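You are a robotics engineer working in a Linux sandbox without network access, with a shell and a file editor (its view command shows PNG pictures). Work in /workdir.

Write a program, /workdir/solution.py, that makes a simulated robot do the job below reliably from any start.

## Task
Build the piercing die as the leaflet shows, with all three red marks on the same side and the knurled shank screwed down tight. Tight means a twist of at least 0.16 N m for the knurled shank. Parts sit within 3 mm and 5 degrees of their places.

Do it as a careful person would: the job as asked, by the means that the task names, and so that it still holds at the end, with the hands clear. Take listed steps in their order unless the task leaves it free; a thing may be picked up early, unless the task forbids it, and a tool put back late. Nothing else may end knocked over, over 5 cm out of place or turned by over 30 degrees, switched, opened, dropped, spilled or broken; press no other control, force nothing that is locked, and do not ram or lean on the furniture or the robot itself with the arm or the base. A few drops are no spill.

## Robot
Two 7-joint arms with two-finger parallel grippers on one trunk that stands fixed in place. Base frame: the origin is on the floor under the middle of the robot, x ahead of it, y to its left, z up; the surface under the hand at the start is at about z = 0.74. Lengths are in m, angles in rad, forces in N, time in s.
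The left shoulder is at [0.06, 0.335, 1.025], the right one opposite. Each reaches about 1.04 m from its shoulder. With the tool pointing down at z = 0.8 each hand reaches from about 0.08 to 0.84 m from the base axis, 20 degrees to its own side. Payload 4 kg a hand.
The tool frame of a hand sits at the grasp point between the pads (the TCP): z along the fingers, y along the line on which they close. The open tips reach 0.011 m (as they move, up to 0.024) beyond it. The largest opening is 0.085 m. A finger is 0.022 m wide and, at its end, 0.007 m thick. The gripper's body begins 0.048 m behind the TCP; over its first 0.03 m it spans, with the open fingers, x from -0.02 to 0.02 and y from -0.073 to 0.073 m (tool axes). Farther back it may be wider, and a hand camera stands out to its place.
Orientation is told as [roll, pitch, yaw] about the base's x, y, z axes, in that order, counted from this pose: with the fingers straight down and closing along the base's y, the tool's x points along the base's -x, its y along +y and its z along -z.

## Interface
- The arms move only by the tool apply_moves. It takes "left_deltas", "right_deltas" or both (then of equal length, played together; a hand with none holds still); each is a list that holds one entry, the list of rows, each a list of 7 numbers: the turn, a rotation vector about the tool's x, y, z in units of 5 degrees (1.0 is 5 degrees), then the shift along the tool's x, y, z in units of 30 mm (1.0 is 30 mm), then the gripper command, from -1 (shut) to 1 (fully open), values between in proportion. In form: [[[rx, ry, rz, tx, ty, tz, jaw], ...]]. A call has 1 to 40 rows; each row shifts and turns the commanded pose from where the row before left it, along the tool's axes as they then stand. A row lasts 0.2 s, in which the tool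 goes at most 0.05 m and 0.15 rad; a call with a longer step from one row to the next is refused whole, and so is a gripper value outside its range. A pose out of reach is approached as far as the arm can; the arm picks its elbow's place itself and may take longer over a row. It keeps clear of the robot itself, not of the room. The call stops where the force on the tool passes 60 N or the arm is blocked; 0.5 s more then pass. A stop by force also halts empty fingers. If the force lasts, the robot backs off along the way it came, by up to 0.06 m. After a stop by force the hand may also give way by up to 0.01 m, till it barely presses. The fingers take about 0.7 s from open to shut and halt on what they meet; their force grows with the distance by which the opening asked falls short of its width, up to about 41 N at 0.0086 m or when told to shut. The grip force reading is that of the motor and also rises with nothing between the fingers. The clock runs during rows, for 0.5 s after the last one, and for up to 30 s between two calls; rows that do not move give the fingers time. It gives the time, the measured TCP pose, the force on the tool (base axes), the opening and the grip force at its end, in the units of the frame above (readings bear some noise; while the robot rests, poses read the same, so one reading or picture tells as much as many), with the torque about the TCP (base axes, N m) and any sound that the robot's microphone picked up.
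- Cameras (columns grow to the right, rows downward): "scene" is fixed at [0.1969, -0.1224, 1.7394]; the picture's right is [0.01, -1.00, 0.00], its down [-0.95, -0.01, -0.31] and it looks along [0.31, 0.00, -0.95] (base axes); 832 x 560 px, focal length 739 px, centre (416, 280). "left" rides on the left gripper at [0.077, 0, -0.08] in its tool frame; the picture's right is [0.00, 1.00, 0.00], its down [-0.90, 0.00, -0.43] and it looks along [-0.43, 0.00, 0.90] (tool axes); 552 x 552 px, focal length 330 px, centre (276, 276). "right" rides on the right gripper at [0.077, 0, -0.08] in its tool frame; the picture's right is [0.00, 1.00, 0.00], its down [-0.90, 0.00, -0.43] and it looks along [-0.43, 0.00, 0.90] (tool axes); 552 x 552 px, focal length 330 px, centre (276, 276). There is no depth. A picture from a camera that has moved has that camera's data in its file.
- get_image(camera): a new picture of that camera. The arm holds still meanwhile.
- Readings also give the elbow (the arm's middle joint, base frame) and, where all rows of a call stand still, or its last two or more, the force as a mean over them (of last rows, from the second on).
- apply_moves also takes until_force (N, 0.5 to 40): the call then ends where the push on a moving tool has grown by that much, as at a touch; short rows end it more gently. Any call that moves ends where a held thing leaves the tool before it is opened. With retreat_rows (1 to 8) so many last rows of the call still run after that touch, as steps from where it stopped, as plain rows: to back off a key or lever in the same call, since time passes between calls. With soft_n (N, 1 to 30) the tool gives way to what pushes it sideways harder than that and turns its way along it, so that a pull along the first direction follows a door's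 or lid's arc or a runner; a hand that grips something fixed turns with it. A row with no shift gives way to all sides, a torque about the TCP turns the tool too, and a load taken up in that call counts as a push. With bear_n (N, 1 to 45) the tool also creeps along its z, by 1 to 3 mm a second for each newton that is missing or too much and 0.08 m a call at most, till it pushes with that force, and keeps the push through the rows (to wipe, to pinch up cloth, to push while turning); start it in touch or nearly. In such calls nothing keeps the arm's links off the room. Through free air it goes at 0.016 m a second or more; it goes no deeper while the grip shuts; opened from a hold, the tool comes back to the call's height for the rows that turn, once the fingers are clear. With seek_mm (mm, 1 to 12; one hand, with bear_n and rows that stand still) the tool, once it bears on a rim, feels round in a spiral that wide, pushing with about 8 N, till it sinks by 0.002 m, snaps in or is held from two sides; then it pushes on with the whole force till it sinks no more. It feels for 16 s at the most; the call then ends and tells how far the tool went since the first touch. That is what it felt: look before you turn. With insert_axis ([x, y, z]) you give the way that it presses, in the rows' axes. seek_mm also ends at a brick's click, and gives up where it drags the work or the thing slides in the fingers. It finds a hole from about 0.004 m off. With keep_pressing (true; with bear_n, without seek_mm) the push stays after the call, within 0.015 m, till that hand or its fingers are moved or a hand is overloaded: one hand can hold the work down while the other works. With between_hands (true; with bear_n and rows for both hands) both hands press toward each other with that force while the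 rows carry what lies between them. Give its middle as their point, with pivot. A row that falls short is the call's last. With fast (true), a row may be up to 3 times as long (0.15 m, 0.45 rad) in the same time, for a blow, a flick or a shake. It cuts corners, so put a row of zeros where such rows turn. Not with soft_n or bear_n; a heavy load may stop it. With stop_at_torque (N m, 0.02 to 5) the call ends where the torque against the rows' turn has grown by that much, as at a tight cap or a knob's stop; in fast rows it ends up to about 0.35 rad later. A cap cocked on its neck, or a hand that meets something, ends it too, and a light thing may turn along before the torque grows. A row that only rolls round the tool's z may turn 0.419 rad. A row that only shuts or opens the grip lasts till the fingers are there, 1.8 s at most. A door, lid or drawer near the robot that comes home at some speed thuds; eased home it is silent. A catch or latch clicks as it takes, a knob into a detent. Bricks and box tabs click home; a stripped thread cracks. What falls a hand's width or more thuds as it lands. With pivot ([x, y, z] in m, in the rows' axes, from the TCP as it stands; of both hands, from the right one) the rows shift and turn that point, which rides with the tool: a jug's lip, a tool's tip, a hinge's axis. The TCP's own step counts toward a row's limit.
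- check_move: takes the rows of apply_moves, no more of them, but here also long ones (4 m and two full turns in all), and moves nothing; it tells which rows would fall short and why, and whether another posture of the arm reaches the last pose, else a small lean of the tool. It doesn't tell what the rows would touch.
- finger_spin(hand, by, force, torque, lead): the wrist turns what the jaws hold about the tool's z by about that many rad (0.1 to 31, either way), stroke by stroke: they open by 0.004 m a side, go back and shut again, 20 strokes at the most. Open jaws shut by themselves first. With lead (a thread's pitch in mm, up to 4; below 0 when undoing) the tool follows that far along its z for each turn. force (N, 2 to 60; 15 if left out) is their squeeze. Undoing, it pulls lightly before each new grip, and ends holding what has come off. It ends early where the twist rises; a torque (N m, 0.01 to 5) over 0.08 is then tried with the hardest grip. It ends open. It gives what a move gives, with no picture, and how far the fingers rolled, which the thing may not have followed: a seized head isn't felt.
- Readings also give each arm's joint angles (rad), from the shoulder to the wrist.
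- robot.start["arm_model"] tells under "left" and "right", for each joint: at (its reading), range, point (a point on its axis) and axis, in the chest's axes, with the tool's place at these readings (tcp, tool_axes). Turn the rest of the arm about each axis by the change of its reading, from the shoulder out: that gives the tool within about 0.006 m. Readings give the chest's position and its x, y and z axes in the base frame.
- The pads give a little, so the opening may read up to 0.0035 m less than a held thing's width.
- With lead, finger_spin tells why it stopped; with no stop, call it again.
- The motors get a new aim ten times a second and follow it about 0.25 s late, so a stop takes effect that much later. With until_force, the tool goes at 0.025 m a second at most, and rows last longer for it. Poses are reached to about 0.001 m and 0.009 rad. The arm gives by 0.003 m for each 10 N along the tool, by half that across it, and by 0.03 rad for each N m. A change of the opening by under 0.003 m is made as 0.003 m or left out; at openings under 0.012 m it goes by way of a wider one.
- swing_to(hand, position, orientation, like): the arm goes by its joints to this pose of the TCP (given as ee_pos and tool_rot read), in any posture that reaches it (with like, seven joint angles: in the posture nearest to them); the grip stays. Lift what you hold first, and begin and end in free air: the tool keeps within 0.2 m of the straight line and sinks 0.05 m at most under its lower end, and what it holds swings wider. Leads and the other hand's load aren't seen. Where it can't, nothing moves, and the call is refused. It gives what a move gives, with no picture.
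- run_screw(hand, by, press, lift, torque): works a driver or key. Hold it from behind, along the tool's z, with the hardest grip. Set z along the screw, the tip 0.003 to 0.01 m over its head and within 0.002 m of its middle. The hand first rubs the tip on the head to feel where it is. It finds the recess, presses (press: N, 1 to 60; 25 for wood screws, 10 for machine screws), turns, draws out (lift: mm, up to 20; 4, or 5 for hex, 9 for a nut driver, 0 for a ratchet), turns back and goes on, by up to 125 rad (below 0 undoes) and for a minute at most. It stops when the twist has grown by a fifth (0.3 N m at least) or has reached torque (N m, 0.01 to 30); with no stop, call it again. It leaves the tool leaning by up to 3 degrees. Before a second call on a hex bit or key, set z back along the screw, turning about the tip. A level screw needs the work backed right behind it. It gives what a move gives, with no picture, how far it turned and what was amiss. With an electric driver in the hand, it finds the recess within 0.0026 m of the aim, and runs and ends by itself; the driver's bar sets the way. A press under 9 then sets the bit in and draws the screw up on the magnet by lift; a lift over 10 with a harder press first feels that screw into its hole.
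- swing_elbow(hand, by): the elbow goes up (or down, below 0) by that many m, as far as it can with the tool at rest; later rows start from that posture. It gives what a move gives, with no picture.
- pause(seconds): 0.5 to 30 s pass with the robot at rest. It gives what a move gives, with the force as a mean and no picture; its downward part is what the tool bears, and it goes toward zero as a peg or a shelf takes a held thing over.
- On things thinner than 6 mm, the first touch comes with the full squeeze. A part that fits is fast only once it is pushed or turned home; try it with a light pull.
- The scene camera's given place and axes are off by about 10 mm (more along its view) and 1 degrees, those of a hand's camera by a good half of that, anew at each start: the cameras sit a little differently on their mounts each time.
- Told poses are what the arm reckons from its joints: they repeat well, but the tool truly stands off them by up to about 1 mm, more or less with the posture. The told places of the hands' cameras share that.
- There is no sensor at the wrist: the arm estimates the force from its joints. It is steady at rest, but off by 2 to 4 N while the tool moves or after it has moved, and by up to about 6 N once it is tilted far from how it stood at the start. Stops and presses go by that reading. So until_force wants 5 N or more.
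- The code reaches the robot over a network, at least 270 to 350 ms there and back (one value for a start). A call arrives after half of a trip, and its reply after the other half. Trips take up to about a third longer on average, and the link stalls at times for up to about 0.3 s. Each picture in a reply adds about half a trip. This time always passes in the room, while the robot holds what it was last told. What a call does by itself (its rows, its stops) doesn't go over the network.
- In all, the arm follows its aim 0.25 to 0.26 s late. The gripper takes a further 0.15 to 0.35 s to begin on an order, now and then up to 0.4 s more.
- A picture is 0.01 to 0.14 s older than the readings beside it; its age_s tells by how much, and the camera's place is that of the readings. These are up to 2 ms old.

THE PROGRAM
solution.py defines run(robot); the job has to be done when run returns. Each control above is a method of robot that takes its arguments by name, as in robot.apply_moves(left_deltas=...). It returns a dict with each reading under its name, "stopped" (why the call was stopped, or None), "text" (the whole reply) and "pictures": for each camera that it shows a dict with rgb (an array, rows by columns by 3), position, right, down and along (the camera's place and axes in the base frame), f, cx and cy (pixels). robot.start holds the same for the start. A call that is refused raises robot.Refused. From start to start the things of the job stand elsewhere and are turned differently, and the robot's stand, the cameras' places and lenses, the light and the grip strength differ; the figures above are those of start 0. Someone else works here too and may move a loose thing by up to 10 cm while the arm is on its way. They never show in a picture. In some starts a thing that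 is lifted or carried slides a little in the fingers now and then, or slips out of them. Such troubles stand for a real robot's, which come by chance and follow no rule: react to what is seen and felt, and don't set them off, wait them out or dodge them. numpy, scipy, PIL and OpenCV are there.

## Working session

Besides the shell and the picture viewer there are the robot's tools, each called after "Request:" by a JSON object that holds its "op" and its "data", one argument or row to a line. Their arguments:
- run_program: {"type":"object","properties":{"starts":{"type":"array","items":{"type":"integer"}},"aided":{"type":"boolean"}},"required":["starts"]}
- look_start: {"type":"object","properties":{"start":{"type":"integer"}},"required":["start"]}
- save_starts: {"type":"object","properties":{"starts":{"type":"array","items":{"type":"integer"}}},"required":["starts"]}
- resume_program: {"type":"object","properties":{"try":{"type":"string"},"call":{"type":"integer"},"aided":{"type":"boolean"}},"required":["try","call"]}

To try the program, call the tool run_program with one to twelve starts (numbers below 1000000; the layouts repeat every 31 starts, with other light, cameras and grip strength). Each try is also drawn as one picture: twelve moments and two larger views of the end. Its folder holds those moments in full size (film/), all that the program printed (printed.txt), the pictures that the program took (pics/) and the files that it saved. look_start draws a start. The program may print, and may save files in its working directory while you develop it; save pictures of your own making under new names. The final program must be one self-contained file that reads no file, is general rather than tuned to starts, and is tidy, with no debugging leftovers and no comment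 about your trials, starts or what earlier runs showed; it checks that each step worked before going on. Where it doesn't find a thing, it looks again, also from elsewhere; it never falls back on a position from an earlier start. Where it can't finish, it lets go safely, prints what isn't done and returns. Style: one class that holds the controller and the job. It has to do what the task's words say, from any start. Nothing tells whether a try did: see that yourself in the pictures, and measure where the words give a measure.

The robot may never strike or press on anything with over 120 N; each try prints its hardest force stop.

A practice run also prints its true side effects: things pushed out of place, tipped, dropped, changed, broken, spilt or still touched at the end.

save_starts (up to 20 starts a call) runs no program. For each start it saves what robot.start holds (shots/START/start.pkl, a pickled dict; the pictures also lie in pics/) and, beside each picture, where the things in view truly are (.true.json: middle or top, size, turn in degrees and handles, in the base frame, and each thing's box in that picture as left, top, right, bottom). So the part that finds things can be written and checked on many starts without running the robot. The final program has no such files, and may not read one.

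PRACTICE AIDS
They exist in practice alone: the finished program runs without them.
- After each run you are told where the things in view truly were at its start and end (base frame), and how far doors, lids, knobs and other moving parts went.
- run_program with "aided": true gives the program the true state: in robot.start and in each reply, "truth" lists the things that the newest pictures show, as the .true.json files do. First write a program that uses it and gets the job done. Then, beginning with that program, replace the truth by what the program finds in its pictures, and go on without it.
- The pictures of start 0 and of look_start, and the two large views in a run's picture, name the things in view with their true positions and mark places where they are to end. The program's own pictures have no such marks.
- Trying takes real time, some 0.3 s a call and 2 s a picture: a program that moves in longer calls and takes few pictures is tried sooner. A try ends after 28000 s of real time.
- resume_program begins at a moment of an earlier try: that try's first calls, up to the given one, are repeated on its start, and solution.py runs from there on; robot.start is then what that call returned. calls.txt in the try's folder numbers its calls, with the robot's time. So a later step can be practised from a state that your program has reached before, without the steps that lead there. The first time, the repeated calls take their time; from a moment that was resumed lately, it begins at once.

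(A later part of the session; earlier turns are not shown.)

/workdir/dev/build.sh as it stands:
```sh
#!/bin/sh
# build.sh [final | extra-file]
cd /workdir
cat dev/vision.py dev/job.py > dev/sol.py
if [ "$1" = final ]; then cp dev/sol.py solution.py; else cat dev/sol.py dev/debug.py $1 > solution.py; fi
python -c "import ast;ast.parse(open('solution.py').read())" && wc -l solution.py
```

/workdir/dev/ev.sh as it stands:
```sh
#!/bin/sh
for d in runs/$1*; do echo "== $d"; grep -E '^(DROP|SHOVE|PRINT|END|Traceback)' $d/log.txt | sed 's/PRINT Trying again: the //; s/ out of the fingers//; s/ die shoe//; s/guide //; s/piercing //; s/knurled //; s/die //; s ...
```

Request:
{"op": "run_program", "data": {
  "starts": [3119,3120,3121,3122,3123,3124,3125,3126,3127,3128,3129,3130],
  "aided": false
}}

```text
start 3119: the program ran to its end; ended at 686 s after 255 calls; force stops 0; side effects: none; picture: runs/028_start3119/film.png
truly, at the start (base frame, m): guide pillar middle [0.575, 0.451, 0.806], turned -77.0 degrees; die spring middle [0.604, 0.322, 0.789], turned -77.0 degrees; guide bush middle [0.508, 0.435, 0.774], turned -77.0 degrees; guide pillar middle [0.588, 0.392, 0.806], turned -77.0 degrees; die spring middle [0.538, 0.307, 0.789], turned -77.0 degrees; guide bush middle [0.524, 0.369, 0.774], turned -77.0 degrees; die block middle [0.587, -0.081, 0.774], turned -104.0 degrees; die insert middle [0.655, -0.082, 0.774], turned -104.0 degrees; piercing punch middle [0.701, -0.094, 0.77], turned -104.0 degrees; die insert middle [0.643, -0.129, 0.774], turned -104.0 degrees; piercing punch middle [0.689, -0.141, 0.77], turned -104.0 degrees; die insert middle [0.631, -0.175, 0.774], turned -104.0 degrees; piercing punch middle [0.678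, -0.187, 0.77], turned -104.0 degrees; upper die shoe middle [0.649, 0.124, 0.77], turned -83.0 degrees; knurled shank middle [0.453, -0.053, 0.769], turned 99.0 degrees; pillar board middle [0.557, 0.375, 0.75], turned -77.0 degrees
truly, at the end (base frame, m): guide pillar middle [0.53, 0.034, 0.808], turned -121.0 degrees; die spring middle [0.53, 0.166, 0.797], turned -94.0 degrees; guide bush middle [0.53, 0.034, 0.842], turned -119.0 degrees; guide pillar middle [0.53, 0.166, 0.808], turned -105.0 degrees; die spring middle [0.53, 0.034, 0.797], turned -104.0 degrees; guide bush middle [0.53, 0.166, 0.842], turned -90.0 degrees; die block middle [0.53, 0.1, 0.772], turned -90.0 degrees; die insert middle [0.513, 0.1, 0.772], turned -121.0 degrees; upper die shoe middle [0.53, 0.099, 0.836], turned -89.0 degrees; knurled shank middle [0.53, 0.099, 0.867], turned 115.0 degrees; pillar board middle [0.557, 0.375, 0.75], turned -77.0 degrees
The die is built and the shank is tight.

start 3120: the program ran to its end; ended at 666 s after 256 calls; force stops 0; side effects: none; picture: runs/028_start3120/film.png
truly, at the start (base frame, m): guide pillar middle [0.538, 0.271, 0.806], turned -126.0 degrees; die spring middle [0.461, 0.164, 0.789], turned -126.0 degrees; guide bush middle [0.483, 0.311, 0.774], turned -126.0 degrees; guide pillar middle [0.503, 0.223, 0.806], turned -126.0 degrees; die spring middle [0.406, 0.204, 0.789], turned -126.0 degrees; guide bush middle [0.443, 0.256, 0.774], turned -126.0 degrees; die block middle [0.573, -0.186, 0.774], turned -83.0 degrees; die insert middle [0.636, -0.163, 0.774], turned -83.0 degrees; piercing punch middle [0.684, -0.157, 0.77], turned -83.0 degrees; die insert middle [0.642, -0.211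, 0.774], turned -83.0 degrees; piercing punch middle [0.69, -0.205, 0.77], turned -83.0 degrees; die insert middle [0.648, -0.259, 0.774], turned -83.0 degrees; piercing punch middle [0.696, -0.253, 0.77], turned -83.0 degrees; upper die shoe middle [0.694, 0.06, 0.77], turned -85.0 degrees; knurled shank middle [0.476, -0.045, 0.769], turned -85.0 degrees; punch board middle [0.629, -0.235, 0.752], turned -83.0 degrees
truly, at the end (base frame, m): guide pillar middle [0.58, -0.066, 0.808], turned -166.0 degrees; die spring middle [0.58, 0.066, 0.797], turned -138.0 degrees; guide bush middle [0.58, -0.066, 0.842], turned -166.0 degrees; guide pillar middle [0.58, 0.066, 0.808], turned -135.0 degrees; die spring middle [0.58, -0.067, 0.797], turned -150.0 degrees; guide bush middle [0.58, 0.066, 0.842], turned -150.0 degrees; die block middle [0.58, 0.0, 0.772], turned -90.0 degrees; die insert middle [0.588, -0.015, 0.772], turned -75.0 degrees; piercing punch middle [0.589, -0.015, 0.83], turned -72.0 degrees; die insert middle [0.562, 0.0, 0.772], turned -92.0 degrees; piercing punch middle [0.563, 0.0, 0.83], turned -90.0 degrees; die insert middle [0.588, 0.014, 0.772], turned -28.0 degrees; piercing punch middle [0.589, 0.014, 0.83], turned -31.0 degrees; upper die shoe middle [0.58, 0.0, 0.836], turned -90.0 degrees; knurled shank middle [0.58, 0.0, 0.867], turned -83.0 degrees; pillar board middle [0.469, 0.234, 0.75], turned -126.0 degrees
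The die is built and the shank is tight.

start 3121: the program ran to its end; ended at 769 s after 285 calls; force stops 0; side effects: none; picture: runs/028_start3121/film.png
truly, at the start (base frame, m): guide pillar middle [0.629, 0.232, 0.806], turned -102.0 degrees; die spring middle [0.603, 0.103, 0.789], turned -102.0 degrees; guide bush middle [0.563, 0.246, 0.774], turned -102.0 degrees; guide pillar middle [0.617, 0.174, 0.806], turned -102.0 degrees; die spring middle [0.536, 0.117, 0.789], turned -102.0 degrees; guide bush middle [0.549, 0.179, 0.774], turned -102.0 degrees; die block middle [0.616, -0.232, 0.774], turned -101.0 degrees; die insert middle [0.684, -0.23, 0.774], turned -101.0 degrees; piercing punch middle [0.731, -0.24, 0.77], turned -101.0 degrees; die insert middle [0.674, -0.277, 0.774], turned -101.0 degrees; piercing punch middle [0.721, -0.287, 0.77], turned -101.0 degrees; die insert middle [0.665, -0.324, 0.774], turned -101.0 degrees; piercing punch middle [0.712, -0.334, 0.77], turned -101.0 degrees; upper die shoe middle [0.741, 0.063, 0.77], turned -97.0 degrees; knurled shank middle [0.507, -0.086, 0.769], turned -74.0 degrees; pillar board middle [0.582, 0.171, 0.75], turned -102.0 degrees
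truly, at the end (base frame, m): guide pillar middle [0.63, -0.116, 0.808], turned -135.0 degrees; guide bush middle [0.63, -0.117, 0.842], turned -135.0 degrees; guide pillar middle [0.63, 0.016, 0.808], turned -122.0 degrees; die spring middle [0.63, -0.116, 0.797], turned -134.0 degrees; guide bush middle [0.63, 0.016, 0.842], turned -120.0 degrees; die block middle [0.63, -0.05, 0.772], turned -90.0 degrees; piercing punch middle [0.639, -0.065, 0.83], turned -70.0 degrees; upper die shoe middle [0.63, -0.051, 0.836], turned -90.0 degrees; knurled shank middle [0.63, -0.051, 0.867], turned -71.0 degrees; punch board middle [0.654, -0.296, 0.752], turned -101.0 degrees; pillar board middle [0.582, 0.171, 0.75], turned -102.0 degrees
The die is built and the shank is tight.

start 3122: the program ran to its end; ended at 696 s after 260 calls; force stops 0; side effects: none; picture: runs/028_start3122/film.png
truly, at the start (base frame, m): guide pillar middle [0.607, 0.277, 0.806], turned -92.0 degrees; die spring middle [0.601, 0.145, 0.789], turned -92.0 degrees; guide bush middle [0.539, 0.28, 0.774], turned -92.0 degrees; guide pillar middle [0.604, 0.217, 0.806], turned -92.0 degrees; die spring middle [0.533, 0.148, 0.789], turned -92.0 degrees; guide bush middle [0.536, 0.212, 0.774], turned -92.0 degrees; die block middle [0.63, -0.224, 0.774], turned -101.0 degrees; die insert middle [0.698, -0.222, 0.774], turned -101.0 degrees; piercing punch middle [0.745, -0.231, 0.77], turned -101.0 degrees; die insert middle [0.689, -0.269, 0.774], turned -101.0 degrees; piercing punch middle [0.736, -0.278, 0.77], turned -101.0 degrees; die insert middle [0.68, -0.316, 0.774], turned -101.0 degrees; piercing punch middle [0.727, -0.325, 0.77], turned -101.0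 degrees; upper die shoe middle [0.743, -0.022, 0.77], turned -86.0 degrees; knurled shank middle [0.509, -0.247, 0.769], turned -27.0 degrees; pillar board middle [0.57, 0.209, 0.75], turned -92.0 degrees
truly, at the end (base frame, m): guide pillar middle [0.58, -0.116, 0.808], turned -135.0 degrees; guide bush middle [0.581, -0.116, 0.842], turned -133.0 degrees; guide pillar middle [0.58, 0.016, 0.808], turned -106.0 degrees; die spring middle [0.58, -0.116, 0.797], turned -104.0 degrees; guide bush middle [0.58, 0.016, 0.842], turned -106.0 degrees; die block middle [0.58, -0.05, 0.772], turned -90.0 degrees; die insert middle [0.563, -0.05, 0.772], turned -106.0 degrees; upper die shoe middle [0.58, -0.051, 0.836], turned -89.0 degrees; knurled shank middle [0.58, -0.051, 0.867], turned -11.0 degrees; pillar board middle [0.57, 0.209, 0.75], turned -92.0 degrees; punch board middle [0.669, -0.288, 0.752], turned -101.0 degrees
The die is built and the shank is tight.

start 3123: the program ran to its end; ended at 664 s after 253 calls; force stops 0; side effects: none; picture: runs/028_start3123/film.png
truly, at the start (base frame, m): guide pillar middle [0.498, 0.408, 0.806], turned -60.0 degrees; die spring middle [0.563, 0.293, 0.789], turned -60.0 degrees; guide bush middle [0.439, 0.374, 0.774], turned -60.0 degrees; guide pillar middle [0.527, 0.355, 0.806], turned -60.0 degrees; die spring middle [0.504, 0.259, 0.789], turned -60.0 degrees; guide bush middle [0.472, 0.315, 0.774], turned -60.0 degrees; die block middle [0.573, -0.084, 0.774], turned -118.0 degrees; die insert middle [0.638, -0.102, 0.774], turned -118.0 degrees; piercing punch middle [0.681, -0.124, 0.77], turned -118.0 degrees; die insert middle [0.616, -0.144, 0.774], turned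 -118.0 degrees; piercing punch middle [0.658, -0.167, 0.77], turned -118.0 degrees; die insert middle [0.593, -0.186, 0.774], turned -118.0 degrees; piercing punch middle [0.635, -0.209, 0.77], turned -118.0 degrees; upper die shoe middle [0.686, 0.14, 0.77], turned -95.0 degrees; knurled shank middle [0.483, -0.121, 0.764], turned 50.0 degrees; pillar board middle [0.503, 0.33, 0.75], turned -60.0 degrees
truly, at the end (base frame, m): guide pillar middle [0.529, 0.034, 0.808], turned -106.0 degrees; die spring middle [0.531, 0.166, 0.797], turned -75.0 degrees; guide bush middle [0.529, 0.034, 0.842], turned -91.0 degrees; guide pillar middle [0.53, 0.166, 0.808], turned -75.0 degrees; die spring middle [0.529, 0.034, 0.797], turned -76.0 degrees; guide bush middle [0.531, 0.166, 0.842], turned -76.0 degrees; die block middle [0.53, 0.1, 0.772], turned -90.0 degrees; die insert middle [0.539, 0.085, 0.772], turned -91.0 degrees; die insert middle [0.513, 0.1, 0.772], turned -135.0 degrees; upper die shoe middle [0.53, 0.1, 0.836], turned -91.0 degrees; knurled shank middle [0.53, 0.1, 0.867], turned -65.0 degrees; pillar board middle [0.503, 0.33, 0.75], turned -60.0 degrees; punch board middle [0.591, -0.156, 0.752], turned -118.0 degrees
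The die is built and the shank is tight.

start 3124: the program ran to its end; ended at 683 s after 255 calls; force stops 0; side effects: none; picture: runs/028_start3124/film.png
truly, at the start (base frame, m): guide pillar middle [0.547, 0.229, 0.806], turned -91.0 degrees; die spring middle [0.544, 0.097, 0.789], turned -91.0 degrees; guide bush middle [0.479, 0.231, 0.774], turned -91.0 degrees; guide pillar middle [0.545, 0.169, 0.806], turned -91.0 degrees; die spring middle [0.476, 0.099, 0.789], turned -91.0 degrees; guide bush middle [0.477, 0.163, 0.774], turned -91.0 degrees; die block middle [0.382, -0.292, 0.774], turned -55.0 degrees; die insert middle [0.427, -0.242, 0.774], turned -55.0 degrees; piercing punch middle [0.466, -0.214, 0.77], turned -55.0 degrees; die insert middle [0.455, -0.281, 0.774], turned -55.0 degrees; piercing punch middle [0.494, -0.253, 0.77], turned -55.0 degrees; die insert middle [0.482, -0.32, 0.774], turned -55.0 degrees; piercing punch middle [0.522, -0.292, 0.77], turned -55.0 degrees; upper die shoe middle [0.662, -0.02, 0.77], turned -111.0 degrees; knurled shank middle [0.657, -0.253, 0.769], turned 99.0 degrees; pillar board middle [0.511, 0.16, 0.75], turned -91.0 degrees
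truly, at the end (base frame, m): guide pillar middle [0.53, -0.116, 0.808], turned -121.0 degrees; die spring middle [0.53, 0.016, 0.797], turned -84.0 degrees; guide bush middle [0.53, -0.116, 0.842], turned -120.0 degrees; guide pillar middle [0.53, 0.016, 0.808], turned -106.0 degrees; die spring middle [0.53, -0.116, 0.797], turned -105.0 degrees; guide bush middle [0.53, 0.015, 0.842], turned -105.0 degrees; die block middle [0.53, -0.05, 0.772], turned -90.0 degrees; piercing punch middle [0.539, -0.066, 0.83], turned -48.0 degrees; die insert middle [0.513, -0.05, 0.772], turned -59.0 degrees; piercing punch middle [0.513, -0.051, 0.83], turned -56.0 degrees; piercing punch middle [0.539, -0.036, 0.83], turned 3.0 degrees; upper die shoe middle [0.53, -0.051, 0.836], turned -90.0 degrees; knurled shank middle [0.53, -0.051, 0.867], turned 115.0 degrees; punch board middle [0.454, -0.308, 0.752], turned -55.0 degrees; pillar board middle [0.511, 0.16, 0.75], turned -91.0 degrees
The die is built and the shank is tight.

start 3125: the program ran to its end; ended at 838 s after 284 calls; force stops 0; side effects: none; picture: runs/028_start3125/film.png
truly, at the start (base frame, m): guide pillar middle [0.76, 0.229, 0.806], turned -116.0 degrees; die spring middle [0.702, 0.111, 0.789], turned -116.0 degrees; guide bush middle [0.699, 0.259, 0.774], turned -116.0 degrees; guide pillar middle [0.734, 0.175, 0.806], turned -116.0 degrees; die spring middle [0.641, 0.141, 0.789], turned -116.0 degrees; guide bush middle [0.669, 0.198, 0.774], turned -116.0 degrees; die block middle [0.672, -0.264, 0.774], turned -92.0 degrees; die insert middle [0.739, -0.251, 0.774], turned -92.0 degrees; piercing punch middle [0.787, -0.253, 0.77], turned -92.0 degrees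; die insert middle [0.737, -0.299, 0.774], turned -92.0 degrees; piercing punch middle [0.785, -0.301, 0.77], turned -92.0 degrees; die insert middle [0.735, -0.347, 0.774], turned -92.0 degrees; piercing punch middle [0.783, -0.349, 0.77], turned -92.0 degrees; upper die shoe middle [0.851, -0.028, 0.77], turned -87.0 degrees; knurled shank middle [0.479, -0.251, 0.769], turned 125.0 degrees; pillar board middle [0.699, 0.182, 0.75], turned -116.0 degrees
truly, at the end (base frame, m): guide pillar middle [0.679, -0.117, 0.808], turned -134.0 degrees; die spring middle [0.679, 0.015, 0.797], turned -109.0 degrees; guide bush middle [0.679, -0.118, 0.842], turned -133.0 degrees; guide pillar middle [0.678, 0.014, 0.808], turned -136.0 degrees; guide bush middle [0.678, 0.015, 0.842], turned -134.0 degrees; die block middle [0.678, -0.051, 0.772], turned -90.0 degrees; piercing punch middle [0.687, -0.066, 0.83], turned -73.0 degrees; piercing punch middle [0.661, -0.052, 0.83], turned -90.0 degrees; upper die shoe middle [0.678, -0.052, 0.836], turned -89.0 degrees; knurled shank middle [0.678, -0.052, 0.867], turned 149.0 degrees; punch board middle [0.72, -0.321, 0.752], turned -92.0 degrees
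The die is built and the shank is tight.

start 3126: the program ran to its end; ended at 695 s after 256 calls; force stops 0; side effects: none; picture: runs/028_start3126/film.png
truly, at the start (base frame, m): guide pillar middle [0.588, 0.255, 0.806], turned -117.0 degrees; die spring middle [0.527, 0.138, 0.789], turned -117.0 degrees; guide bush middle [0.527, 0.286, 0.774], turned -117.0 degrees; guide pillar middle [0.56, 0.202, 0.806], turned -117.0 degrees; die spring middle [0.466, 0.169, 0.789], turned -117.0 degrees; guide bush middle [0.496, 0.226, 0.774], turned -117.0 degrees; die block middle [0.546, -0.264, 0.774], turned -102.0 degrees; die insert middle [0.614, -0.264, 0.774], turned -102.0 degrees; piercing punch middle [0.661, -0.274, 0.77], turned -102.0 degrees; die insert middle [0.604, -0.311, 0.774], turned -102.0 degrees; piercing punch middle [0.651, -0.321, 0.77], turned -102.0 degrees; die insert middle [0.594, -0.357, 0.774], turned -102.0 degrees; piercing punch middle [0.641, -0.368, 0.77], turned -102.0 degrees; upper die shoe middle [0.699, -0.03, 0.77], turned -86.0 degrees; knurled shank middle [0.768, -0.335, 0.769], turned -59.0 degrees; pillar board middle [0.525, 0.209, 0.75], turned -117.0 degrees
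truly, at the end (base frame, m): guide pillar middle [0.58, -0.116, 0.808], turned -149.0 degrees; die spring middle [0.58, 0.017, 0.797], turned -120.0 degrees; guide bush middle [0.581, -0.116, 0.842], turned -149.0 degrees; guide pillar middle [0.579, 0.016, 0.808], turned -136.0 degrees; die spring middle [0.58, -0.116, 0.797], turned -136.0 degrees; guide bush middle [0.579, 0.016, 0.842], turned -134.0 degrees; die block middle [0.58, -0.05, 0.772], turned -90.0 degrees; die insert middle [0.563, -0.05, 0.772], turned -106.0 degrees; upper die shoe middle [0.58, -0.05, 0.836], turned -89.0 degrees; knurled shank middle [0.58, -0.05, 0.867], turned -62.0 degrees; punch board middle [0.584, -0.329, 0.752], turned -102.0 degrees; pillar board middle [0.525, 0.209, 0.75], turned -117.0 degrees
The die is built and the shank is tight.

start 3127: the program ran to its end; ended at 704 s after 257 calls; force stops 0; side effects: none; picture: runs/028_start3127/film.png
truly, at the start (base frame, m): guide pillar middle [0.589, 0.183, 0.806], turned -114.0 degrees; die spring middle [0.536, 0.062, 0.789], turned -114.0 degrees; guide bush middle [0.527, 0.21, 0.774], turned -114.0 degrees; guide pillar middle [0.565, 0.128, 0.806], turned -114.0 degrees; die spring middle [0.474, 0.089, 0.789], turned -114.0 degrees; guide bush middle [0.499, 0.148, 0.774], turned -114.0 degrees; die block middle [0.677, -0.271, 0.774], turned -110.0 degrees; die insert middle [0.744, -0.28, 0.774], turned -110.0 degrees; piercing punch middle [0.789, -0.296, 0.77], turned -110.0 degrees; die insert middle [0.728, -0.325, 0.774], turned -110.0 degrees; piercing punch middle [0.773, -0.341, 0.77], turned -110.0 degrees; die insert middle [0.711, -0.37, 0.774], turned -110.0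 degrees; piercing punch middle [0.756, -0.386, 0.77], turned -110.0 degrees; upper die shoe middle [0.75, -0.038, 0.77], turned -83.0 degrees; knurled shank middle [0.479, -0.296, 0.769], turned 56.0 degrees; pillar board middle [0.53, 0.132, 0.75], turned -114.0 degrees
truly, at the end (base frame, m): guide pillar middle [0.63, -0.166, 0.808], turned -150.0 degrees; die spring middle [0.63, -0.034, 0.797], turned -119.0 degrees; guide bush middle [0.629, -0.166, 0.842], turned -151.0 degrees; guide pillar middle [0.63, -0.034, 0.808], turned -120.0 degrees; die spring middle [0.63, -0.166, 0.797], turned -150.0 degrees; guide bush middle [0.63, -0.033, 0.842], turned -137.0 degrees; die block middle [0.63, -0.1, 0.772], turned -90.0 degrees; die insert middle [0.638, -0.115, 0.772], turned -104.0 degrees; die insert middle [0.613, -0.1, 0.772], turned -104.0 degrees; die insert middle [0.638, -0.086, 0.772], turned -44.0 degrees; upper die shoe middle [0.63, -0.099, 0.836], turned -91.0 degrees; knurled shank middle [0.63, -0.099, 0.867], turned 55.0 degrees; punch board middle [0.705, -0.34, 0.752], turned -110.0 degrees; pillar board middle [0.53, 0.132, 0.75], turned -114.0 degrees
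The die is built and the shank is tight.

start 3128: the program ran to its end; ended at 756 s after 272 calls; force stops 0; side effects: none; picture: runs/028_start3128/film.png
truly, at the start (base frame, m): guide pillar middle [0.569, 0.394, 0.806], turned -91.0 degrees; die spring middle [0.566, 0.262, 0.789], turned -91.0 degrees; guide bush middle [0.501, 0.395, 0.774], turned -91.0 degrees; guide pillar middle [0.568, 0.334, 0.806], turned -91.0 degrees; die spring middle [0.498, 0.263, 0.789], turned -91.0 degrees; guide bush middle [0.499, 0.327, 0.774], turned -91.0 degrees; die block middle [0.59, -0.067, 0.774], turned -91.0 degrees; die insert middle [0.656, -0.054, 0.774], turned -91.0 degrees; piercing punch middle [0.704, -0.055, 0.77], turned -91.0 degrees; die insert middle [0.655, -0.102, 0.774], turned -91.0 degrees; piercing punch middle [0.703, -0.103, 0.77], turned -91.0 degrees; die insert middle [0.655, -0.15, 0.774], turned -91.0 degrees; piercing punch middle [0.703, -0.151, 0.77], turned -91.0 degrees; upper die shoe middle [0.755, 0.219, 0.77], turned -82.0 degrees; knurled shank middle [0.65, -0.288, 0.769], turned 24.0 degrees; pillar board middle [0.533, 0.324, 0.75], turned -91.0 degrees
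truly, at the end (base frame, m): guide pillar middle [0.631, 0.034, 0.808], turned -120.0 degrees; die spring middle [0.631, 0.167, 0.797], turned -105.0 degrees; guide bush middle [0.632, 0.034, 0.842], turned -134.0 degrees; guide pillar middle [0.63, 0.166, 0.808], turned -104.0 degrees; die spring middle [0.631, 0.034, 0.797], turned -105.0 degrees; guide bush middle [0.63, 0.166, 0.842], turned -104.0 degrees; die block middle [0.63, 0.1, 0.772], turned -90.0 degrees; die insert middle [0.613, 0.1, 0.772], turned -104.0 degrees; piercing punch middle [0.639, 0.115, 0.83], turned -41.0 degrees; upper die shoe middle [0.631, 0.1, 0.836], turned -89.0 degrees; knurled shank middle [0.631, 0.1, 0.867], turned 59.0 degrees; pillar board middle [0.533, 0.324, 0.75], turned -91.0 degrees
The die is built and the shank is tight.

start 3129: the program ran to its end; ended at 700 s after 256 calls; force stops 0; side effects: none; picture: runs/028_start3129/film.png
truly, at the start (base frame, m): guide pillar middle [0.679, 0.237, 0.806], turned -92.0 degrees; die spring middle [0.673, 0.105, 0.789], turned -92.0 degrees; guide bush middle [0.611, 0.24, 0.774], turned -92.0 degrees; guide pillar middle [0.676, 0.177, 0.806], turned -92.0 degrees; die spring middle [0.605, 0.108, 0.789], turned -92.0 degrees; guide bush middle [0.608, 0.172, 0.774], turned -92.0 degrees; die block middle [0.655, -0.262, 0.774], turned -87.0 degrees; die insert middle [0.72, -0.245, 0.774], turned -87.0 degrees; piercing punch middle [0.768, -0.242, 0.77], turned -87.0 degrees; die insert middle [0.722, -0.292, 0.774], turned -87.0 degrees; piercing punch middle [0.77, -0.29, 0.77], turned -87.0 degrees; die insert middle [0.724, -0.34, 0.774], turned -87.0 degrees; piercing punch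 middle [0.772, -0.338, 0.77], turned -87.0 degrees; upper die shoe middle [0.781, -0.097, 0.77], turned -85.0 degrees; knurled shank middle [0.553, -0.336, 0.769], turned -78.0 degrees; pillar board middle [0.642, 0.168, 0.75], turned -92.0 degrees
truly, at the end (base frame, m): guide pillar middle [0.63, -0.116, 0.808], turned -135.0 degrees; guide bush middle [0.63, -0.116, 0.842], turned -134.0 degrees; guide pillar middle [0.63, 0.016, 0.808], turned -106.0 degrees; guide bush middle [0.63, 0.016, 0.842], turned -111.0 degrees; die block middle [0.63, -0.05, 0.772], turned -90.0 degrees; die insert middle [0.613, -0.05, 0.772], turned -88.0 degrees; upper die shoe middle [0.63, -0.051, 0.836], turned -90.0 degrees; knurled shank middle [0.63, -0.051, 0.867], turned -62.0 degrees; punch board middle [0.707, -0.315, 0.752], turned -87.0 degrees
The die is built and the shank is tight.

start 3130: the program ran to its end; ended at 825 s after 286 calls; force stops 0; side effects: none; picture: runs/028_start3130/film.png
truly, at the start (base frame, m): guide pillar middle [0.74, 0.244, 0.806], turned -94.0 degrees; die spring middle [0.732, 0.112, 0.789], turned -94.0 degrees; guide bush middle [0.673, 0.248, 0.774], turned -94.0 degrees; guide pillar middle [0.737, 0.184, 0.806], turned -94.0 degrees; die spring middle [0.664, 0.116, 0.789], turned -94.0 degrees; guide bush middle [0.668, 0.18, 0.774], turned -94.0 degrees; die block middle [0.652, -0.272, 0.774], turned -105.0 degrees; die insert middle [0.72, -0.274, 0.774], turned -105.0 degrees; piercing punch middle [0.766, -0.286, 0.77], turned -105.0 degrees; die insert middle [0.708, -0.321, 0.774], turned -105.0 degrees; piercing punch middle [0.754, -0.333, 0.77], turned -105.0 degrees; die insert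 middle [0.695, -0.367, 0.774], turned -105.0 degrees; piercing punch middle [0.742, -0.379, 0.77], turned -105.0 degrees; upper die shoe middle [0.831, -0.085, 0.77], turned -101.0 degrees; knurled shank middle [0.52, -0.377, 0.762], turned 92.0 degrees; pillar board middle [0.702, 0.176, 0.75], turned -94.0 degrees
truly, at the end (base frame, m): guide pillar middle [0.68, -0.166, 0.808], turned -135.0 degrees; die spring middle [0.68, -0.034, 0.797], turned -104.0 degrees; guide bush middle [0.68, -0.166, 0.842], turned -120.0 degrees; guide pillar middle [0.68, -0.034, 0.808], turned -121.0 degrees; guide bush middle [0.68, -0.034, 0.842], turned -106.0 degrees; die block middle [0.68, -0.1, 0.772], turned -90.0 degrees; piercing punch middle [0.688, -0.115, 0.83], turned -87.0 degrees; piercing punch middle [0.663, -0.1, 0.83], turned -104.0 degrees; piercing punch middle [0.688, -0.086, 0.83], turned -44.0 degrees; upper die shoe middle [0.68, -0.1, 0.836], turned -90.0 degrees; knurled shank middle [0.68, -0.1, 0.867], turned 178.0 degrees; punch board middle [0.687, -0.338, 0.752], turned -105.0 degrees
The die is built and the shank is tight.
```

```bash
cd /workdir; sh dev/ev.sh 028 | grep -v '^$' | paste - - | cut -c9-400
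```

```text
028_start3119	PRINT The is built and the shank is tight.|END t 686.0 cpu 42|
028_start3120	PRINT The is built and the shank is tight.|END t 665.7 cpu 52|
028_start3121	pillar slipped.|spring slipped.|PRINT The is built and the shank is tight.|END t 768.4 cpu 41|
028_start3122	PRINT The is built and the shank is tight.|END t 695.5 cpu 42|
028_start3123	PRINT The is built and the shank is tight.|END t 663.7 cpu 46|
028_start3124	PRINT The is built and the shank is tight.|END t 682.9 cpu 47|
028_start3125	upper slipped.|SHOVE upper [883.2 -22.1 769.8] t0.0 y5.9 [-90. 8. 0.]|PRINT The is built and the shank is tight.|END t 837.6 cpu 57|
028_start3126	PRINT The is built and the shank is tight.|END t 695.1 cpu 40|
028_start3127	PRINT The is built and the shank is tight.|END t 703.9 cpu 41|
028_start3128	insert is not where it was.|PRINT The is built and the shank is tight.|END t 755.5 cpu 56|
028_start3129	PRINT The is built and the shank is tight.|END t 699.6 cpu 39|
028_start3130	insert is not where it was.|PRINT The is built and the shank is tight.|END t 824.9 cpu 49|
 3 23:48:21 UTC 2027	
```

View /workdir/runs/028_start3125/film.png

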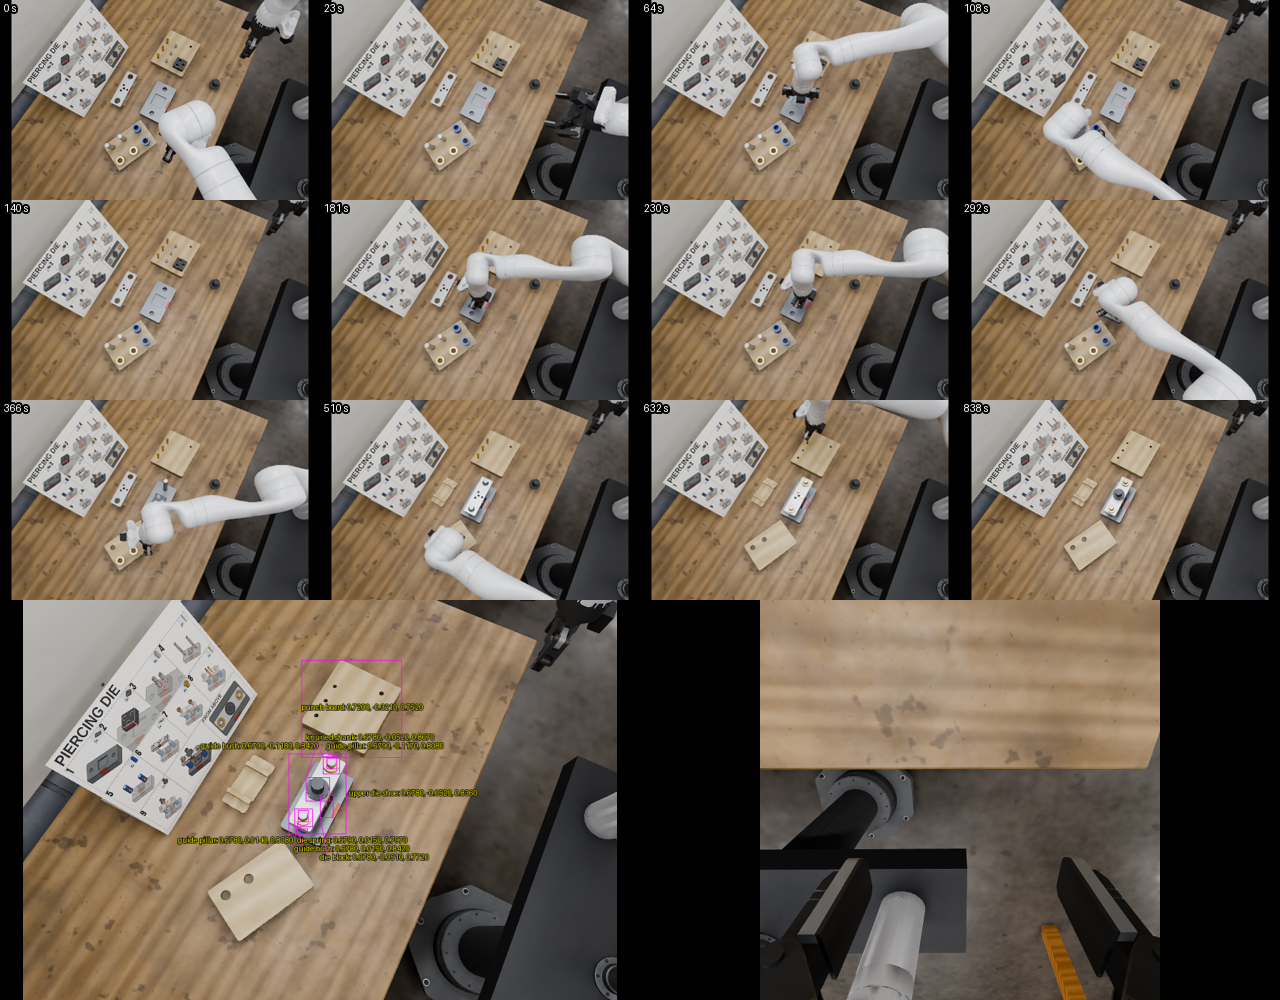

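```bash
cd /workdir; grep -nE 'rest|SHOVE|PRINT|spot upper' runs/028_start3125/log.txt | cut -c1-140; for s in 3128 3130; do grep -B2 -A14 'not where' runs/028_start$s/log.txt | grep -vE 'pic|False' | cut -c1-140; done; grep -h finger_spin runs/02[78]*/log.txt | grep -o "stopped[^']*'" | cut -c1-110 | sed 's/[0-9.]\+/N/g' | sort | uniq -c
```

```text
7:  spot upper die shoe 0.9999999999540544 [855.8 -39.7 769.8] t0.0 y3.3  q [1.0] 1.8s
40:  spot upper die shoe 0.9890773730433957 [850.8 -28.3 769.8] t0.0 y3.0  q [0.99] 0.6s
155:PRINT Trying again: the upper die shoe slipped out of the fingers.
160:  spot upper die shoe 0.9795802337159789 [883.2 -22.1 769.8] t0.0 y5.9  q [0.98] 0.9s
161:  spot shoe rest 0.0 [850.8 -28.3 744.1] t0.0 y3.0  q [0.49] 3.9s
166:SHOVE upper die shoe [883.2 -22.1 769.8] t0.0 y5.9 [-90.   8.   0.]
171:  spot upper die shoe 0.9897842512909212 [838.3  -9.4 769.8] t0.0 y-28.1  q [0.99] 1.3s
172:  spot shoe rest 0.7674829018662741 [851.  -21.3 744.1] t0.0 y176.9  q [0.77] 3.6s
283:  spot shoe rest 0.9506599152489448 [850.4 -21.5 744.1] t0.0 y176.9  q [0.95] 0.5s
284:PRINT The die is built and the shank is tight.
PRINT Trying again: the die insert is not where it was.
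  spot punch board 0.8672117793334874 [ 639.  -123.5  751.8] t0.0 y-1.1  q [0.87] 4.0s
  spot die insert 0.9465362725468147 [ 588.6 -106.7  774. ] t0.0 y0.0  q [0.95] 1.4s
   check left hand would fall short: row 5, 6, 7, 8, 9 (row 5: the arm would meet the other arm; short by 0.091 m and 0.122 rad; another pos
  plan == die insert t223 left cost 0.88 grip 0.00 w13/33 | lean 0 roll -0.1 str 694 bend 1.3 | lean 0 roll -0.1 str 637 bend 1.1 q [] 0.2s
PRINT Trying again: the die insert is not where it was.
  spot punch board 0.8824863866923067 [ 687.5 -337.9  751.8] t0.0 y-14.3  q [0.88] 3.8s
  spot die insert 0.9802072043000919 [ 656.6 -271.4  774. ] t0.0 y0.0  q [0.98] 0.4s
  plan == die insert t244 right cost 0.29 grip 0.00 w13/33 | lean 0 roll -0.1 str 605 bend 1.0 | lean 0 roll -0.4 str 654 bend 1.2 q [] 0.1s
     24 stopped: the twist at the wrist rose to the torque asked for'
```

```bash
cd /workdir; cp dev/job.py dev/job_v6.py; cp dev/vision.py dev/vision_v6.py; cat dev/x2.py dev/x3.py dev/x4.py; sh dev/build.sh dev/x2.py
```

```text
_DROPS = {k: 1 for k in list(STEPS)[4:]}
_DROPS = {k: 1 for k in list(STEPS)[:4]}
_DROPS = {k: 1 for k in STEPS}
1876 solution.py
```

Request:
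{"op": "run_program", "data": {
  "starts": [45,49,52,53,58,59],
  "aided": true
}}

```text
start 45: the program ran to its end; ended at 1318 s after 470 calls; force stops 0; side effects: none; picture: runs/029_start45/film.png
truly, at the start (base frame, m): guide pillar middle [0.625, 0.241, 0.806], turned -126.0 degrees; die spring middle [0.548, 0.134, 0.789], turned -126.0 degrees; guide bush middle [0.57, 0.281, 0.774], turned -126.0 degrees; guide pillar middle [0.59, 0.192, 0.806], turned -126.0 degrees; die spring middle [0.493, 0.174, 0.789], turned -126.0 degrees; guide bush middle [0.53, 0.226, 0.774], turned -126.0 degrees; die block middle [0.604, -0.235, 0.774], turned -99.0 degrees; die insert middle [0.672, -0.231, 0.774], turned -99.0 degrees; piercing punch middle [0.719, -0.239, 0.77], turned -99.0 degrees; die insert middle [0.664, -0.279, 0.774], turned -99.0 degrees; piercing punch middle [0.711, -0.287, 0.77], turned -99.0 degrees; die insert middle [0.656, -0.326, 0.774], turned -99.0 degrees; piercing punch middle [0.703, -0.334, 0.77], turned -99.0 degrees; upper die shoe middle [0.748, -0.048, 0.77], turned -88.0 degrees; knurled shank middle [0.497, -0.443, 0.762], turned -95.0 degrees; pillar board middle [0.556, 0.204, 0.75], turned -126.0 degrees
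truly, at the end (base frame, m): guide pillar middle [0.63, -0.116, 0.808], turned -164.0 degrees; die spring middle [0.63, 0.016, 0.797], turned -133.0 degrees; guide bush middle [0.63, -0.116, 0.842], turned -121.0 degrees; guide pillar middle [0.63, 0.016, 0.808], turned -136.0 degrees; die spring middle [0.63, -0.117, 0.797], turned -166.0 degrees; guide bush middle [0.63, 0.016, 0.842], turned 29.0 degrees; die block middle [0.631, -0.05, 0.772], turned -90.0 degrees; die insert middle [0.639, -0.065, 0.772], turned -82.0 degrees; piercing punch middle [0.638, -0.065, 0.83], turned -54.0 degrees; die insert middle [0.613, -0.05, 0.772], turned -106.0 degrees; piercing punch middle [0.613, -0.05, 0.83], turned -89.0 degrees; piercing punch middle [0.639, -0.035, 0.83], turned -36.0 degrees; upper die shoe middle [0.63, -0.05, 0.836], turned -91.0 degrees; knurled shank middle [0.63, -0.05, 0.867], turned 41.0 degrees; punch board middle [0.645, -0.298, 0.752], turned -99.0 degrees; pillar board middle [0.556, 0.204, 0.75], turned -126.0 degrees
The die is built and the shank is tight.

start 49: the program ran to its end; ended at 1177 s after 446 calls; force stops 0; side effects: none; picture: runs/029_start49/film.png
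truly, at the start (base frame, m): guide pillar middle [0.451, 0.311, 0.806], turned -80.0 degrees; die spring middle [0.475, 0.181, 0.789], turned -80.0 degrees; guide bush middle [0.384, 0.299, 0.774], turned -80.0 degrees; guide pillar middle [0.462, 0.252, 0.806], turned -80.0 degrees; die spring middle [0.408, 0.169, 0.789], turned -80.0 degrees; guide bush middle [0.396, 0.232, 0.774], turned -80.0 degrees; die block middle [0.538, -0.22, 0.774], turned -88.0 degrees; die insert middle [0.603, -0.202, 0.774], turned -88.0 degrees; piercing punch middle [0.651, -0.2, 0.77], turned -88.0 degrees; die insert middle [0.605, -0.25, 0.774], turned -88.0 degrees; piercing punch middle [0.653, -0.248, 0.77], turned -88.0 degrees; die insert middle [0.607, -0.298, 0.774], turned -88.0 degrees; piercing punch middle [0.655, -0.296, 0.77], turned -88.0 degrees; upper die shoe middle [0.69, 0.057, 0.77], turned -71.0 degrees; knurled shank middle [0.346, -0.253, 0.769], turned -63.0 degrees; punch board middle [0.59, -0.273, 0.752], turned -88.0 degrees
truly, at the end (base frame, m): guide pillar middle [0.53, -0.066, 0.808], turned -121.0 degrees; die spring middle [0.531, 0.066, 0.797], turned -92.0 degrees; guide bush middle [0.53, -0.066, 0.842], turned -90.0 degrees; guide pillar middle [0.53, 0.066, 0.808], turned -106.0 degrees; die spring middle [0.53, -0.066, 0.797], turned -104.0 degrees; guide bush middle [0.531, 0.066, 0.842], turned -91.0 degrees; die block middle [0.53, 0.0, 0.772], turned -90.0 degrees; die insert middle [0.538, -0.015, 0.772], turned -73.0 degrees; piercing punch middle [0.514, 0.0, 0.83], turned -49.0 degrees; piercing punch middle [0.539, -0.015, 0.83], turned 104.0 degrees; die insert middle [0.538, 0.014, 0.772], turned -29.0 degrees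; upper die shoe middle [0.531, 0.0, 0.836], turned -91.0 degrees; knurled shank middle [0.531, 0.0, 0.867], turned -62.0 degrees; pillar board middle [0.43, 0.236, 0.75], turned -80.0 degrees; punch board middle [0.59, -0.273, 0.752], turned -88.0 degrees
The die is built and the shank is tight.

start 52: the program ran to its end; ended at 1284 s after 445 calls; force stops 0; side effects: none; picture: runs/029_start52/film.png
truly, at the start (base frame, m): guide pillar middle [0.629, 0.232, 0.806], turned -102.0 degrees; die spring middle [0.603, 0.103, 0.789], turned -102.0 degrees; guide bush middle [0.563, 0.246, 0.774], turned -102.0 degrees; guide pillar middle [0.617, 0.174, 0.806], turned -102.0 degrees; die spring middle [0.536, 0.117, 0.789], turned -102.0 degrees; guide bush middle [0.549, 0.179, 0.774], turned -102.0 degrees; die block middle [0.616, -0.232, 0.774], turned -101.0 degrees; die insert middle [0.684, -0.23, 0.774], turned -101.0 degrees; piercing punch middle [0.731, -0.24, 0.77], turned -101.0 degrees; die insert middle [0.674, -0.277, 0.774], turned -101.0 degrees; piercing punch middle [0.721, -0.287, 0.77], turned -101.0 degrees; die insert middle [0.665, -0.324, 0.774], turned -101.0 degrees; piercing punch middle [0.712, -0.334, 0.77], turned -101.0 degrees; upper die shoe middle [0.741, 0.063, 0.77], turned -97.0 degrees; knurled shank middle [0.507, -0.086, 0.769], turned -74.0 degrees; punch board middle [0.654, -0.296, 0.752], turned -101.0 degrees
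truly, at the end (base frame, m): guide pillar middle [0.63, -0.116, 0.808], turned -134.0 degrees; guide bush middle [0.63, -0.116, 0.842], turned 85.0 degrees; guide pillar middle [0.63, 0.016, 0.808], turned -119.0 degrees; guide bush middle [0.63, 0.016, 0.842], turned 1.0 degrees; die block middle [0.63, -0.05, 0.772], turned -90.0 degrees; piercing punch middle [0.613, -0.05, 0.83], turned 85.0 degrees; piercing punch middle [0.639, -0.065, 0.83], turned -2.0 degrees; piercing punch middle [0.639, -0.035, 0.83], turned -109.0 degrees; upper die shoe middle [0.63, -0.05, 0.836], turned -90.0 degrees; knurled shank middle [0.63, -0.05, 0.867], turned 177.0 degrees; punch board middle [0.654, -0.296, 0.752], turned -101.0 degrees; pillar board middle [0.582, 0.171, 0.75], turned -102.0 degrees
The die is built and the shank is tight.

start 53: the program ran to its end; ended at 1409 s after 498 calls; force stops 0; side effects: none; picture: runs/029_start53/film.png
truly, at the start (base frame, m): guide pillar middle [0.607, 0.277, 0.806], turned -92.0 degrees; die spring middle [0.601, 0.145, 0.789], turned -92.0 degrees; guide bush middle [0.539, 0.28, 0.774], turned -92.0 degrees; guide pillar middle [0.604, 0.217, 0.806], turned -92.0 degrees; die spring middle [0.533, 0.148, 0.789], turned -92.0 degrees; guide bush middle [0.536, 0.212, 0.774], turned -92.0 degrees; die block middle [0.63, -0.224, 0.774], turned -101.0 degrees; die insert middle [0.698, -0.222, 0.774], turned -101.0 degrees; piercing punch middle [0.745, -0.231, 0.77], turned -101.0 degrees; die insert middle [0.689, -0.269, 0.774], turned -101.0 degrees; piercing punch middle [0.736, -0.278, 0.77], turned -101.0 degrees; die insert middle [0.68, -0.316, 0.774], turned -101.0 degrees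; piercing punch middle [0.727, -0.325, 0.77], turned -101.0 degrees; upper die shoe middle [0.743, -0.022, 0.77], turned -86.0 degrees; knurled shank middle [0.509, -0.247, 0.769], turned -27.0 degrees; punch board middle [0.669, -0.288, 0.752], turned -101.0 degrees
truly, at the end (base frame, m): guide pillar middle [0.557, -0.117, 0.808], turned -136.0 degrees; guide bush middle [0.557, -0.117, 0.842], turned -129.0 degrees; guide pillar middle [0.558, 0.015, 0.808], turned -106.0 degrees; guide bush middle [0.558, 0.015, 0.842], turned -115.0 degrees; die block middle [0.558, -0.051, 0.772], turned -91.0 degrees; piercing punch middle [0.566, -0.066, 0.83], turned -9.0 degrees; piercing punch middle [0.54, -0.051, 0.83], turned -47.0 degrees; piercing punch middle [0.566, -0.037, 0.83], turned -174.0 degrees; upper die shoe middle [0.557, -0.051, 0.836], turned -91.0 degrees; knurled shank middle [0.557, -0.051, 0.867], turned -6.0 degrees; pillar board middle [0.57, 0.209, 0.75], turned -92.0 degrees; punch board middle [0.669, -0.288, 0.752], turned -101.0 degrees
The die is built and the shank is tight.

start 58: the program ran to its end; ended at 1392 s after 496 calls; force stops 0; side effects: die shank on the floor; picture: runs/029_start58/film.png
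truly, at the start (base frame, m): guide pillar middle [0.589, 0.183, 0.806], turned -114.0 degrees; die spring middle [0.536, 0.062, 0.789], turned -114.0 degrees; guide bush middle [0.527, 0.21, 0.774], turned -114.0 degrees; guide pillar middle [0.565, 0.128, 0.806], turned -114.0 degrees; die spring middle [0.474, 0.089, 0.789], turned -114.0 degrees; guide bush middle [0.499, 0.148, 0.774], turned -114.0 degrees; die block middle [0.677, -0.271, 0.774], turned -110.0 degrees; die insert middle [0.744, -0.28, 0.774], turned -110.0 degrees; piercing punch middle [0.789, -0.296, 0.77], turned -110.0 degrees; die insert middle [0.728, -0.325, 0.774], turned -110.0 degrees; piercing punch middle [0.773, -0.341, 0.77], turned -110.0 degrees; die insert middle [0.711, -0.37, 0.774], turned -110.0 degrees; piercing punch middle [0.756, -0.386, 0.77], turned -110.0 degrees; upper die shoe middle [0.75, -0.038, 0.77], turned -83.0 degrees; knurled shank middle [0.479, -0.296, 0.769], turned 56.0 degrees; pillar board middle [0.53, 0.132, 0.75], turned -114.0 degrees
truly, at the end (base frame, m): guide pillar middle [0.63, -0.166, 0.808], turned -150.0 degrees; die spring middle [0.629, -0.034, 0.797], turned -119.0 degrees; guide bush middle [0.63, -0.166, 0.842], turned 42.0 degrees; guide pillar middle [0.63, -0.034, 0.808], turned -120.0 degrees; die spring middle [0.629, -0.166, 0.797], turned -150.0 degrees; guide bush middle [0.63, -0.034, 0.842], turned -163.0 degrees; die block middle [0.63, -0.1, 0.772], turned -90.0 degrees; piercing punch middle [0.613, -0.099, 0.83], turned 154.0 degrees; die insert middle [0.613, -0.1, 0.772], turned -105.0 degrees; piercing punch middle [0.639, -0.114, 0.83], turned -99.0 degrees; piercing punch middle [0.639, -0.085, 0.83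], turned -85.0 degrees; upper die shoe middle [0.63, -0.099, 0.836], turned -90.0 degrees; punch board middle [0.705, -0.34, 0.752], turned -110.0 degrees; pillar board middle [0.53, 0.132, 0.75], turned -114.0 degrees
Giving up: the knurled shank is nowhere to be seen. Steps not done: knurled shank.

start 59: the program ran to its end; ended at 1469 s after 538 calls; force stops 0; side effects: none; picture: runs/029_start59/film.png
truly, at the start (base frame, m): guide pillar middle [0.569, 0.394, 0.806], turned -91.0 degrees; die spring middle [0.566, 0.262, 0.789], turned -91.0 degrees; guide bush middle [0.501, 0.395, 0.774], turned -91.0 degrees; guide pillar middle [0.568, 0.334, 0.806], turned -91.0 degrees; die spring middle [0.498, 0.263, 0.789], turned -91.0 degrees; guide bush middle [0.499, 0.327, 0.774], turned -91.0 degrees; die block middle [0.59, -0.067, 0.774], turned -91.0 degrees; die insert middle [0.656, -0.054, 0.774], turned -91.0 degrees; piercing punch middle [0.704, -0.055, 0.77], turned -91.0 degrees; die insert middle [0.655, -0.102, 0.774], turned -91.0 degrees; piercing punch middle [0.703, -0.103, 0.77], turned -91.0 degrees; die insert middle [0.655, -0.15, 0.774], turned -91.0 degrees; piercing punch middle [0.703, -0.151, 0.77], turned -91.0 degrees; upper die shoe middle [0.755, 0.219, 0.77], turned -82.0 degrees; knurled shank middle [0.65, -0.288, 0.769], turned 24.0 degrees; punch board middle [0.639, -0.123, 0.752], turned -91.0 degrees
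truly, at the end (base frame, m): die spring middle [0.605, 0.174, 0.797], turned -90.0 degrees; die spring middle [0.604, 0.042, 0.797], turned -106.0 degrees; die block middle [0.605, 0.107, 0.772], turned -90.0 degrees; die insert middle [0.613, 0.092, 0.772], turned -91.0 degrees; die insert middle [0.588, 0.107, 0.772], turned -106.0 degrees; piercing punch middle [0.613, 0.094, 0.83], turned -108.0 degrees; die insert middle [0.614, 0.122, 0.772], turned -59.0 degrees; piercing punch middle [0.613, 0.123, 0.83], turned 22.0 degrees; upper die shoe middle [0.604, 0.108, 0.836], turned -90.0 degrees; pillar board middle [0.533, 0.324, 0.75], turned -91.0 degrees
The die is built and the shank is tight.
```

```bash
cd /workdir; sh dev/build.sh final; sh dev/ev.sh 029
```

```text
1782 solution.py
== runs/029_start45
DROP upper 8 13|DROP bush 11 15|is not where it was.|DROP bush 14 23|DROP punch 16 19|DROP punch 4 23|DROP punch 2 26|DROP shank 1 22|PRINT The is built and the shank is tight.|END t 1318.0 cpu 136|

== runs/029_start49
upper slipped.|DROP upper 4 15|DROP bush 1 12|DROP bush 19 20|DROP punch 9 12|DROP punch 2 14|DROP punch 15 16|shank slipped.|DROP shank 3 16|PRINT The is built and the shank is tight.|END t 1177.2 cpu 161|

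== runs/029_start52
DROP upper 12 19|SHOVE upper [719.9 -17.5 763.9] t9.9 y9.6 [27. 13. 0.]|DROP bush 11 13|DROP bush 21 22|DROP punch 13 20|DROP punch 18 23|DROP punch 8 28|DROP shank 5 10|PRINT The is built and the shank is tight.|END t 1283.9 cpu 172|

== runs/029_start53
DROP upper 9 14|SHOVE lower [580. -49.7 754. ] t0.0 y0.4 [-32. -0. 0.]|DROP bush 2 12|DROP bush 18 23|DROP punch 13 18|DROP punch 14 20|DROP punch 18 19|arm did not reach its pose.|DROP shank 4 14|PRINT The is built and the shank is tight.|END t 1408.3 cpu 200|

== runs/029_start58
DROP upper 1 14|DROP bush 17 20|DROP bush 13 23|DROP punch 8 20|DROP punch 1 20|DROP punch 17 28|DROP shank 12 15|PRINT Giving up: the shank is nowhere to be seen. Steps not done: knur|END t 1391.9 cpu 285|

== runs/029_start59
DROP upper 13 18|SHOVE lower [629. 99.4 754. ] t0.0 y0.2 [-26. -0. 0.]|SHOVE upper [708.2 158.5 763.4] t34.5 y6.7 [ 37. -53. 0.]|SHOVE lower [629.3 99.6 754. ] t0.0 y0.1 [-32. -0. 0.]|DROP bush 8 12|DROP bush 19 20|2 fingers missed the bush.|DROP punch 8 17|SHOVE punch board [ 638.9 -123.8 751.8] t0.0 y-1.0 [ -0. -26. 0.]|SHOVE lower [604.7 99.9 754. ] t0.0 y0.3 [-0. 19. 0.]|DROP punch 7 25|DROP punch 21 22|DROP shank 9 23|PRINT The is built and the shank is tight.|END t 1469.3 cpu 221|

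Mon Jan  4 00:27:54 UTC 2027
```

```bash
cd /workdir; grep -nE 'open\(|pickle|truth|print\(|DEV|import |TODO|^class ' solution.py; awk 'length>105' solution.py | wc -l; tail -32 solution.py; md5sum solution.py; cp solution.py dev/final_v6.py
```

```text
12:import itertools
13:from contextlib import suppress
14:from types import SimpleNamespace as Record
16:import cv2
17:import numpy as np
18:from numpy.linalg import inv as inverse, norm
19:from scipy.spatial.transform import Rotation
416:def discounting_print(view, scene):
734:    views = [discounting_print(view, scene) for view in views]
998:class Failure(Exception):
1002:class Setback(Failure):
1006:class DieBuilder:
1731:                print(f"Trying again: {setback}.")
1770:            print("The die is built and the shank is tight.")
1774:            print(f"Giving up: {failure}. Steps not done: {', '.join(left) or 'none'}.")
0
        raise Failure(f"the {item.kind} could not be put back")

    def build(self):
        for self.hand in SIDES:
            self.unfold()
            self.park()
        self.take_stock()
        for kind, step in STEPS.items():
            seats = [Record(carrier=carrier, at=shift(x, y, step.foot),
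                            hidden=kind == "upper die shoe", **vars(step))
                     for carrier in of_kind(step.on, self.built) for x, y in step.places]
            for part in of_kind(kind, self.scene):
                seats = without(seats, self.install(part, seats))
        if self.rest and any(norm(place - self.rest.home[:3, 3]) < 200 for place in self.mishaps):
            self.put_back(self.rest)

    def run(self):
        try:
            self.build()
            print("The die is built and the shank is tight.")
        except (Failure, self.robot.Refused) as failure:
            loose = without(self.scene, *self.built)
            left = [kind for kind in STEPS if of_kind(kind, loose) or not of_kind(kind, self.built)]
            print(f"Giving up: {failure}. Steps not done: {', '.join(left) or 'none'}.")
        with suppress(Failure, self.robot.Refused):
            if self.held:
                self.lay_aside()
            self.park()


def run(robot):
    DieBuilder(robot).run()
a36608eabd48126f5f805e0cf4936590  solution.py
```

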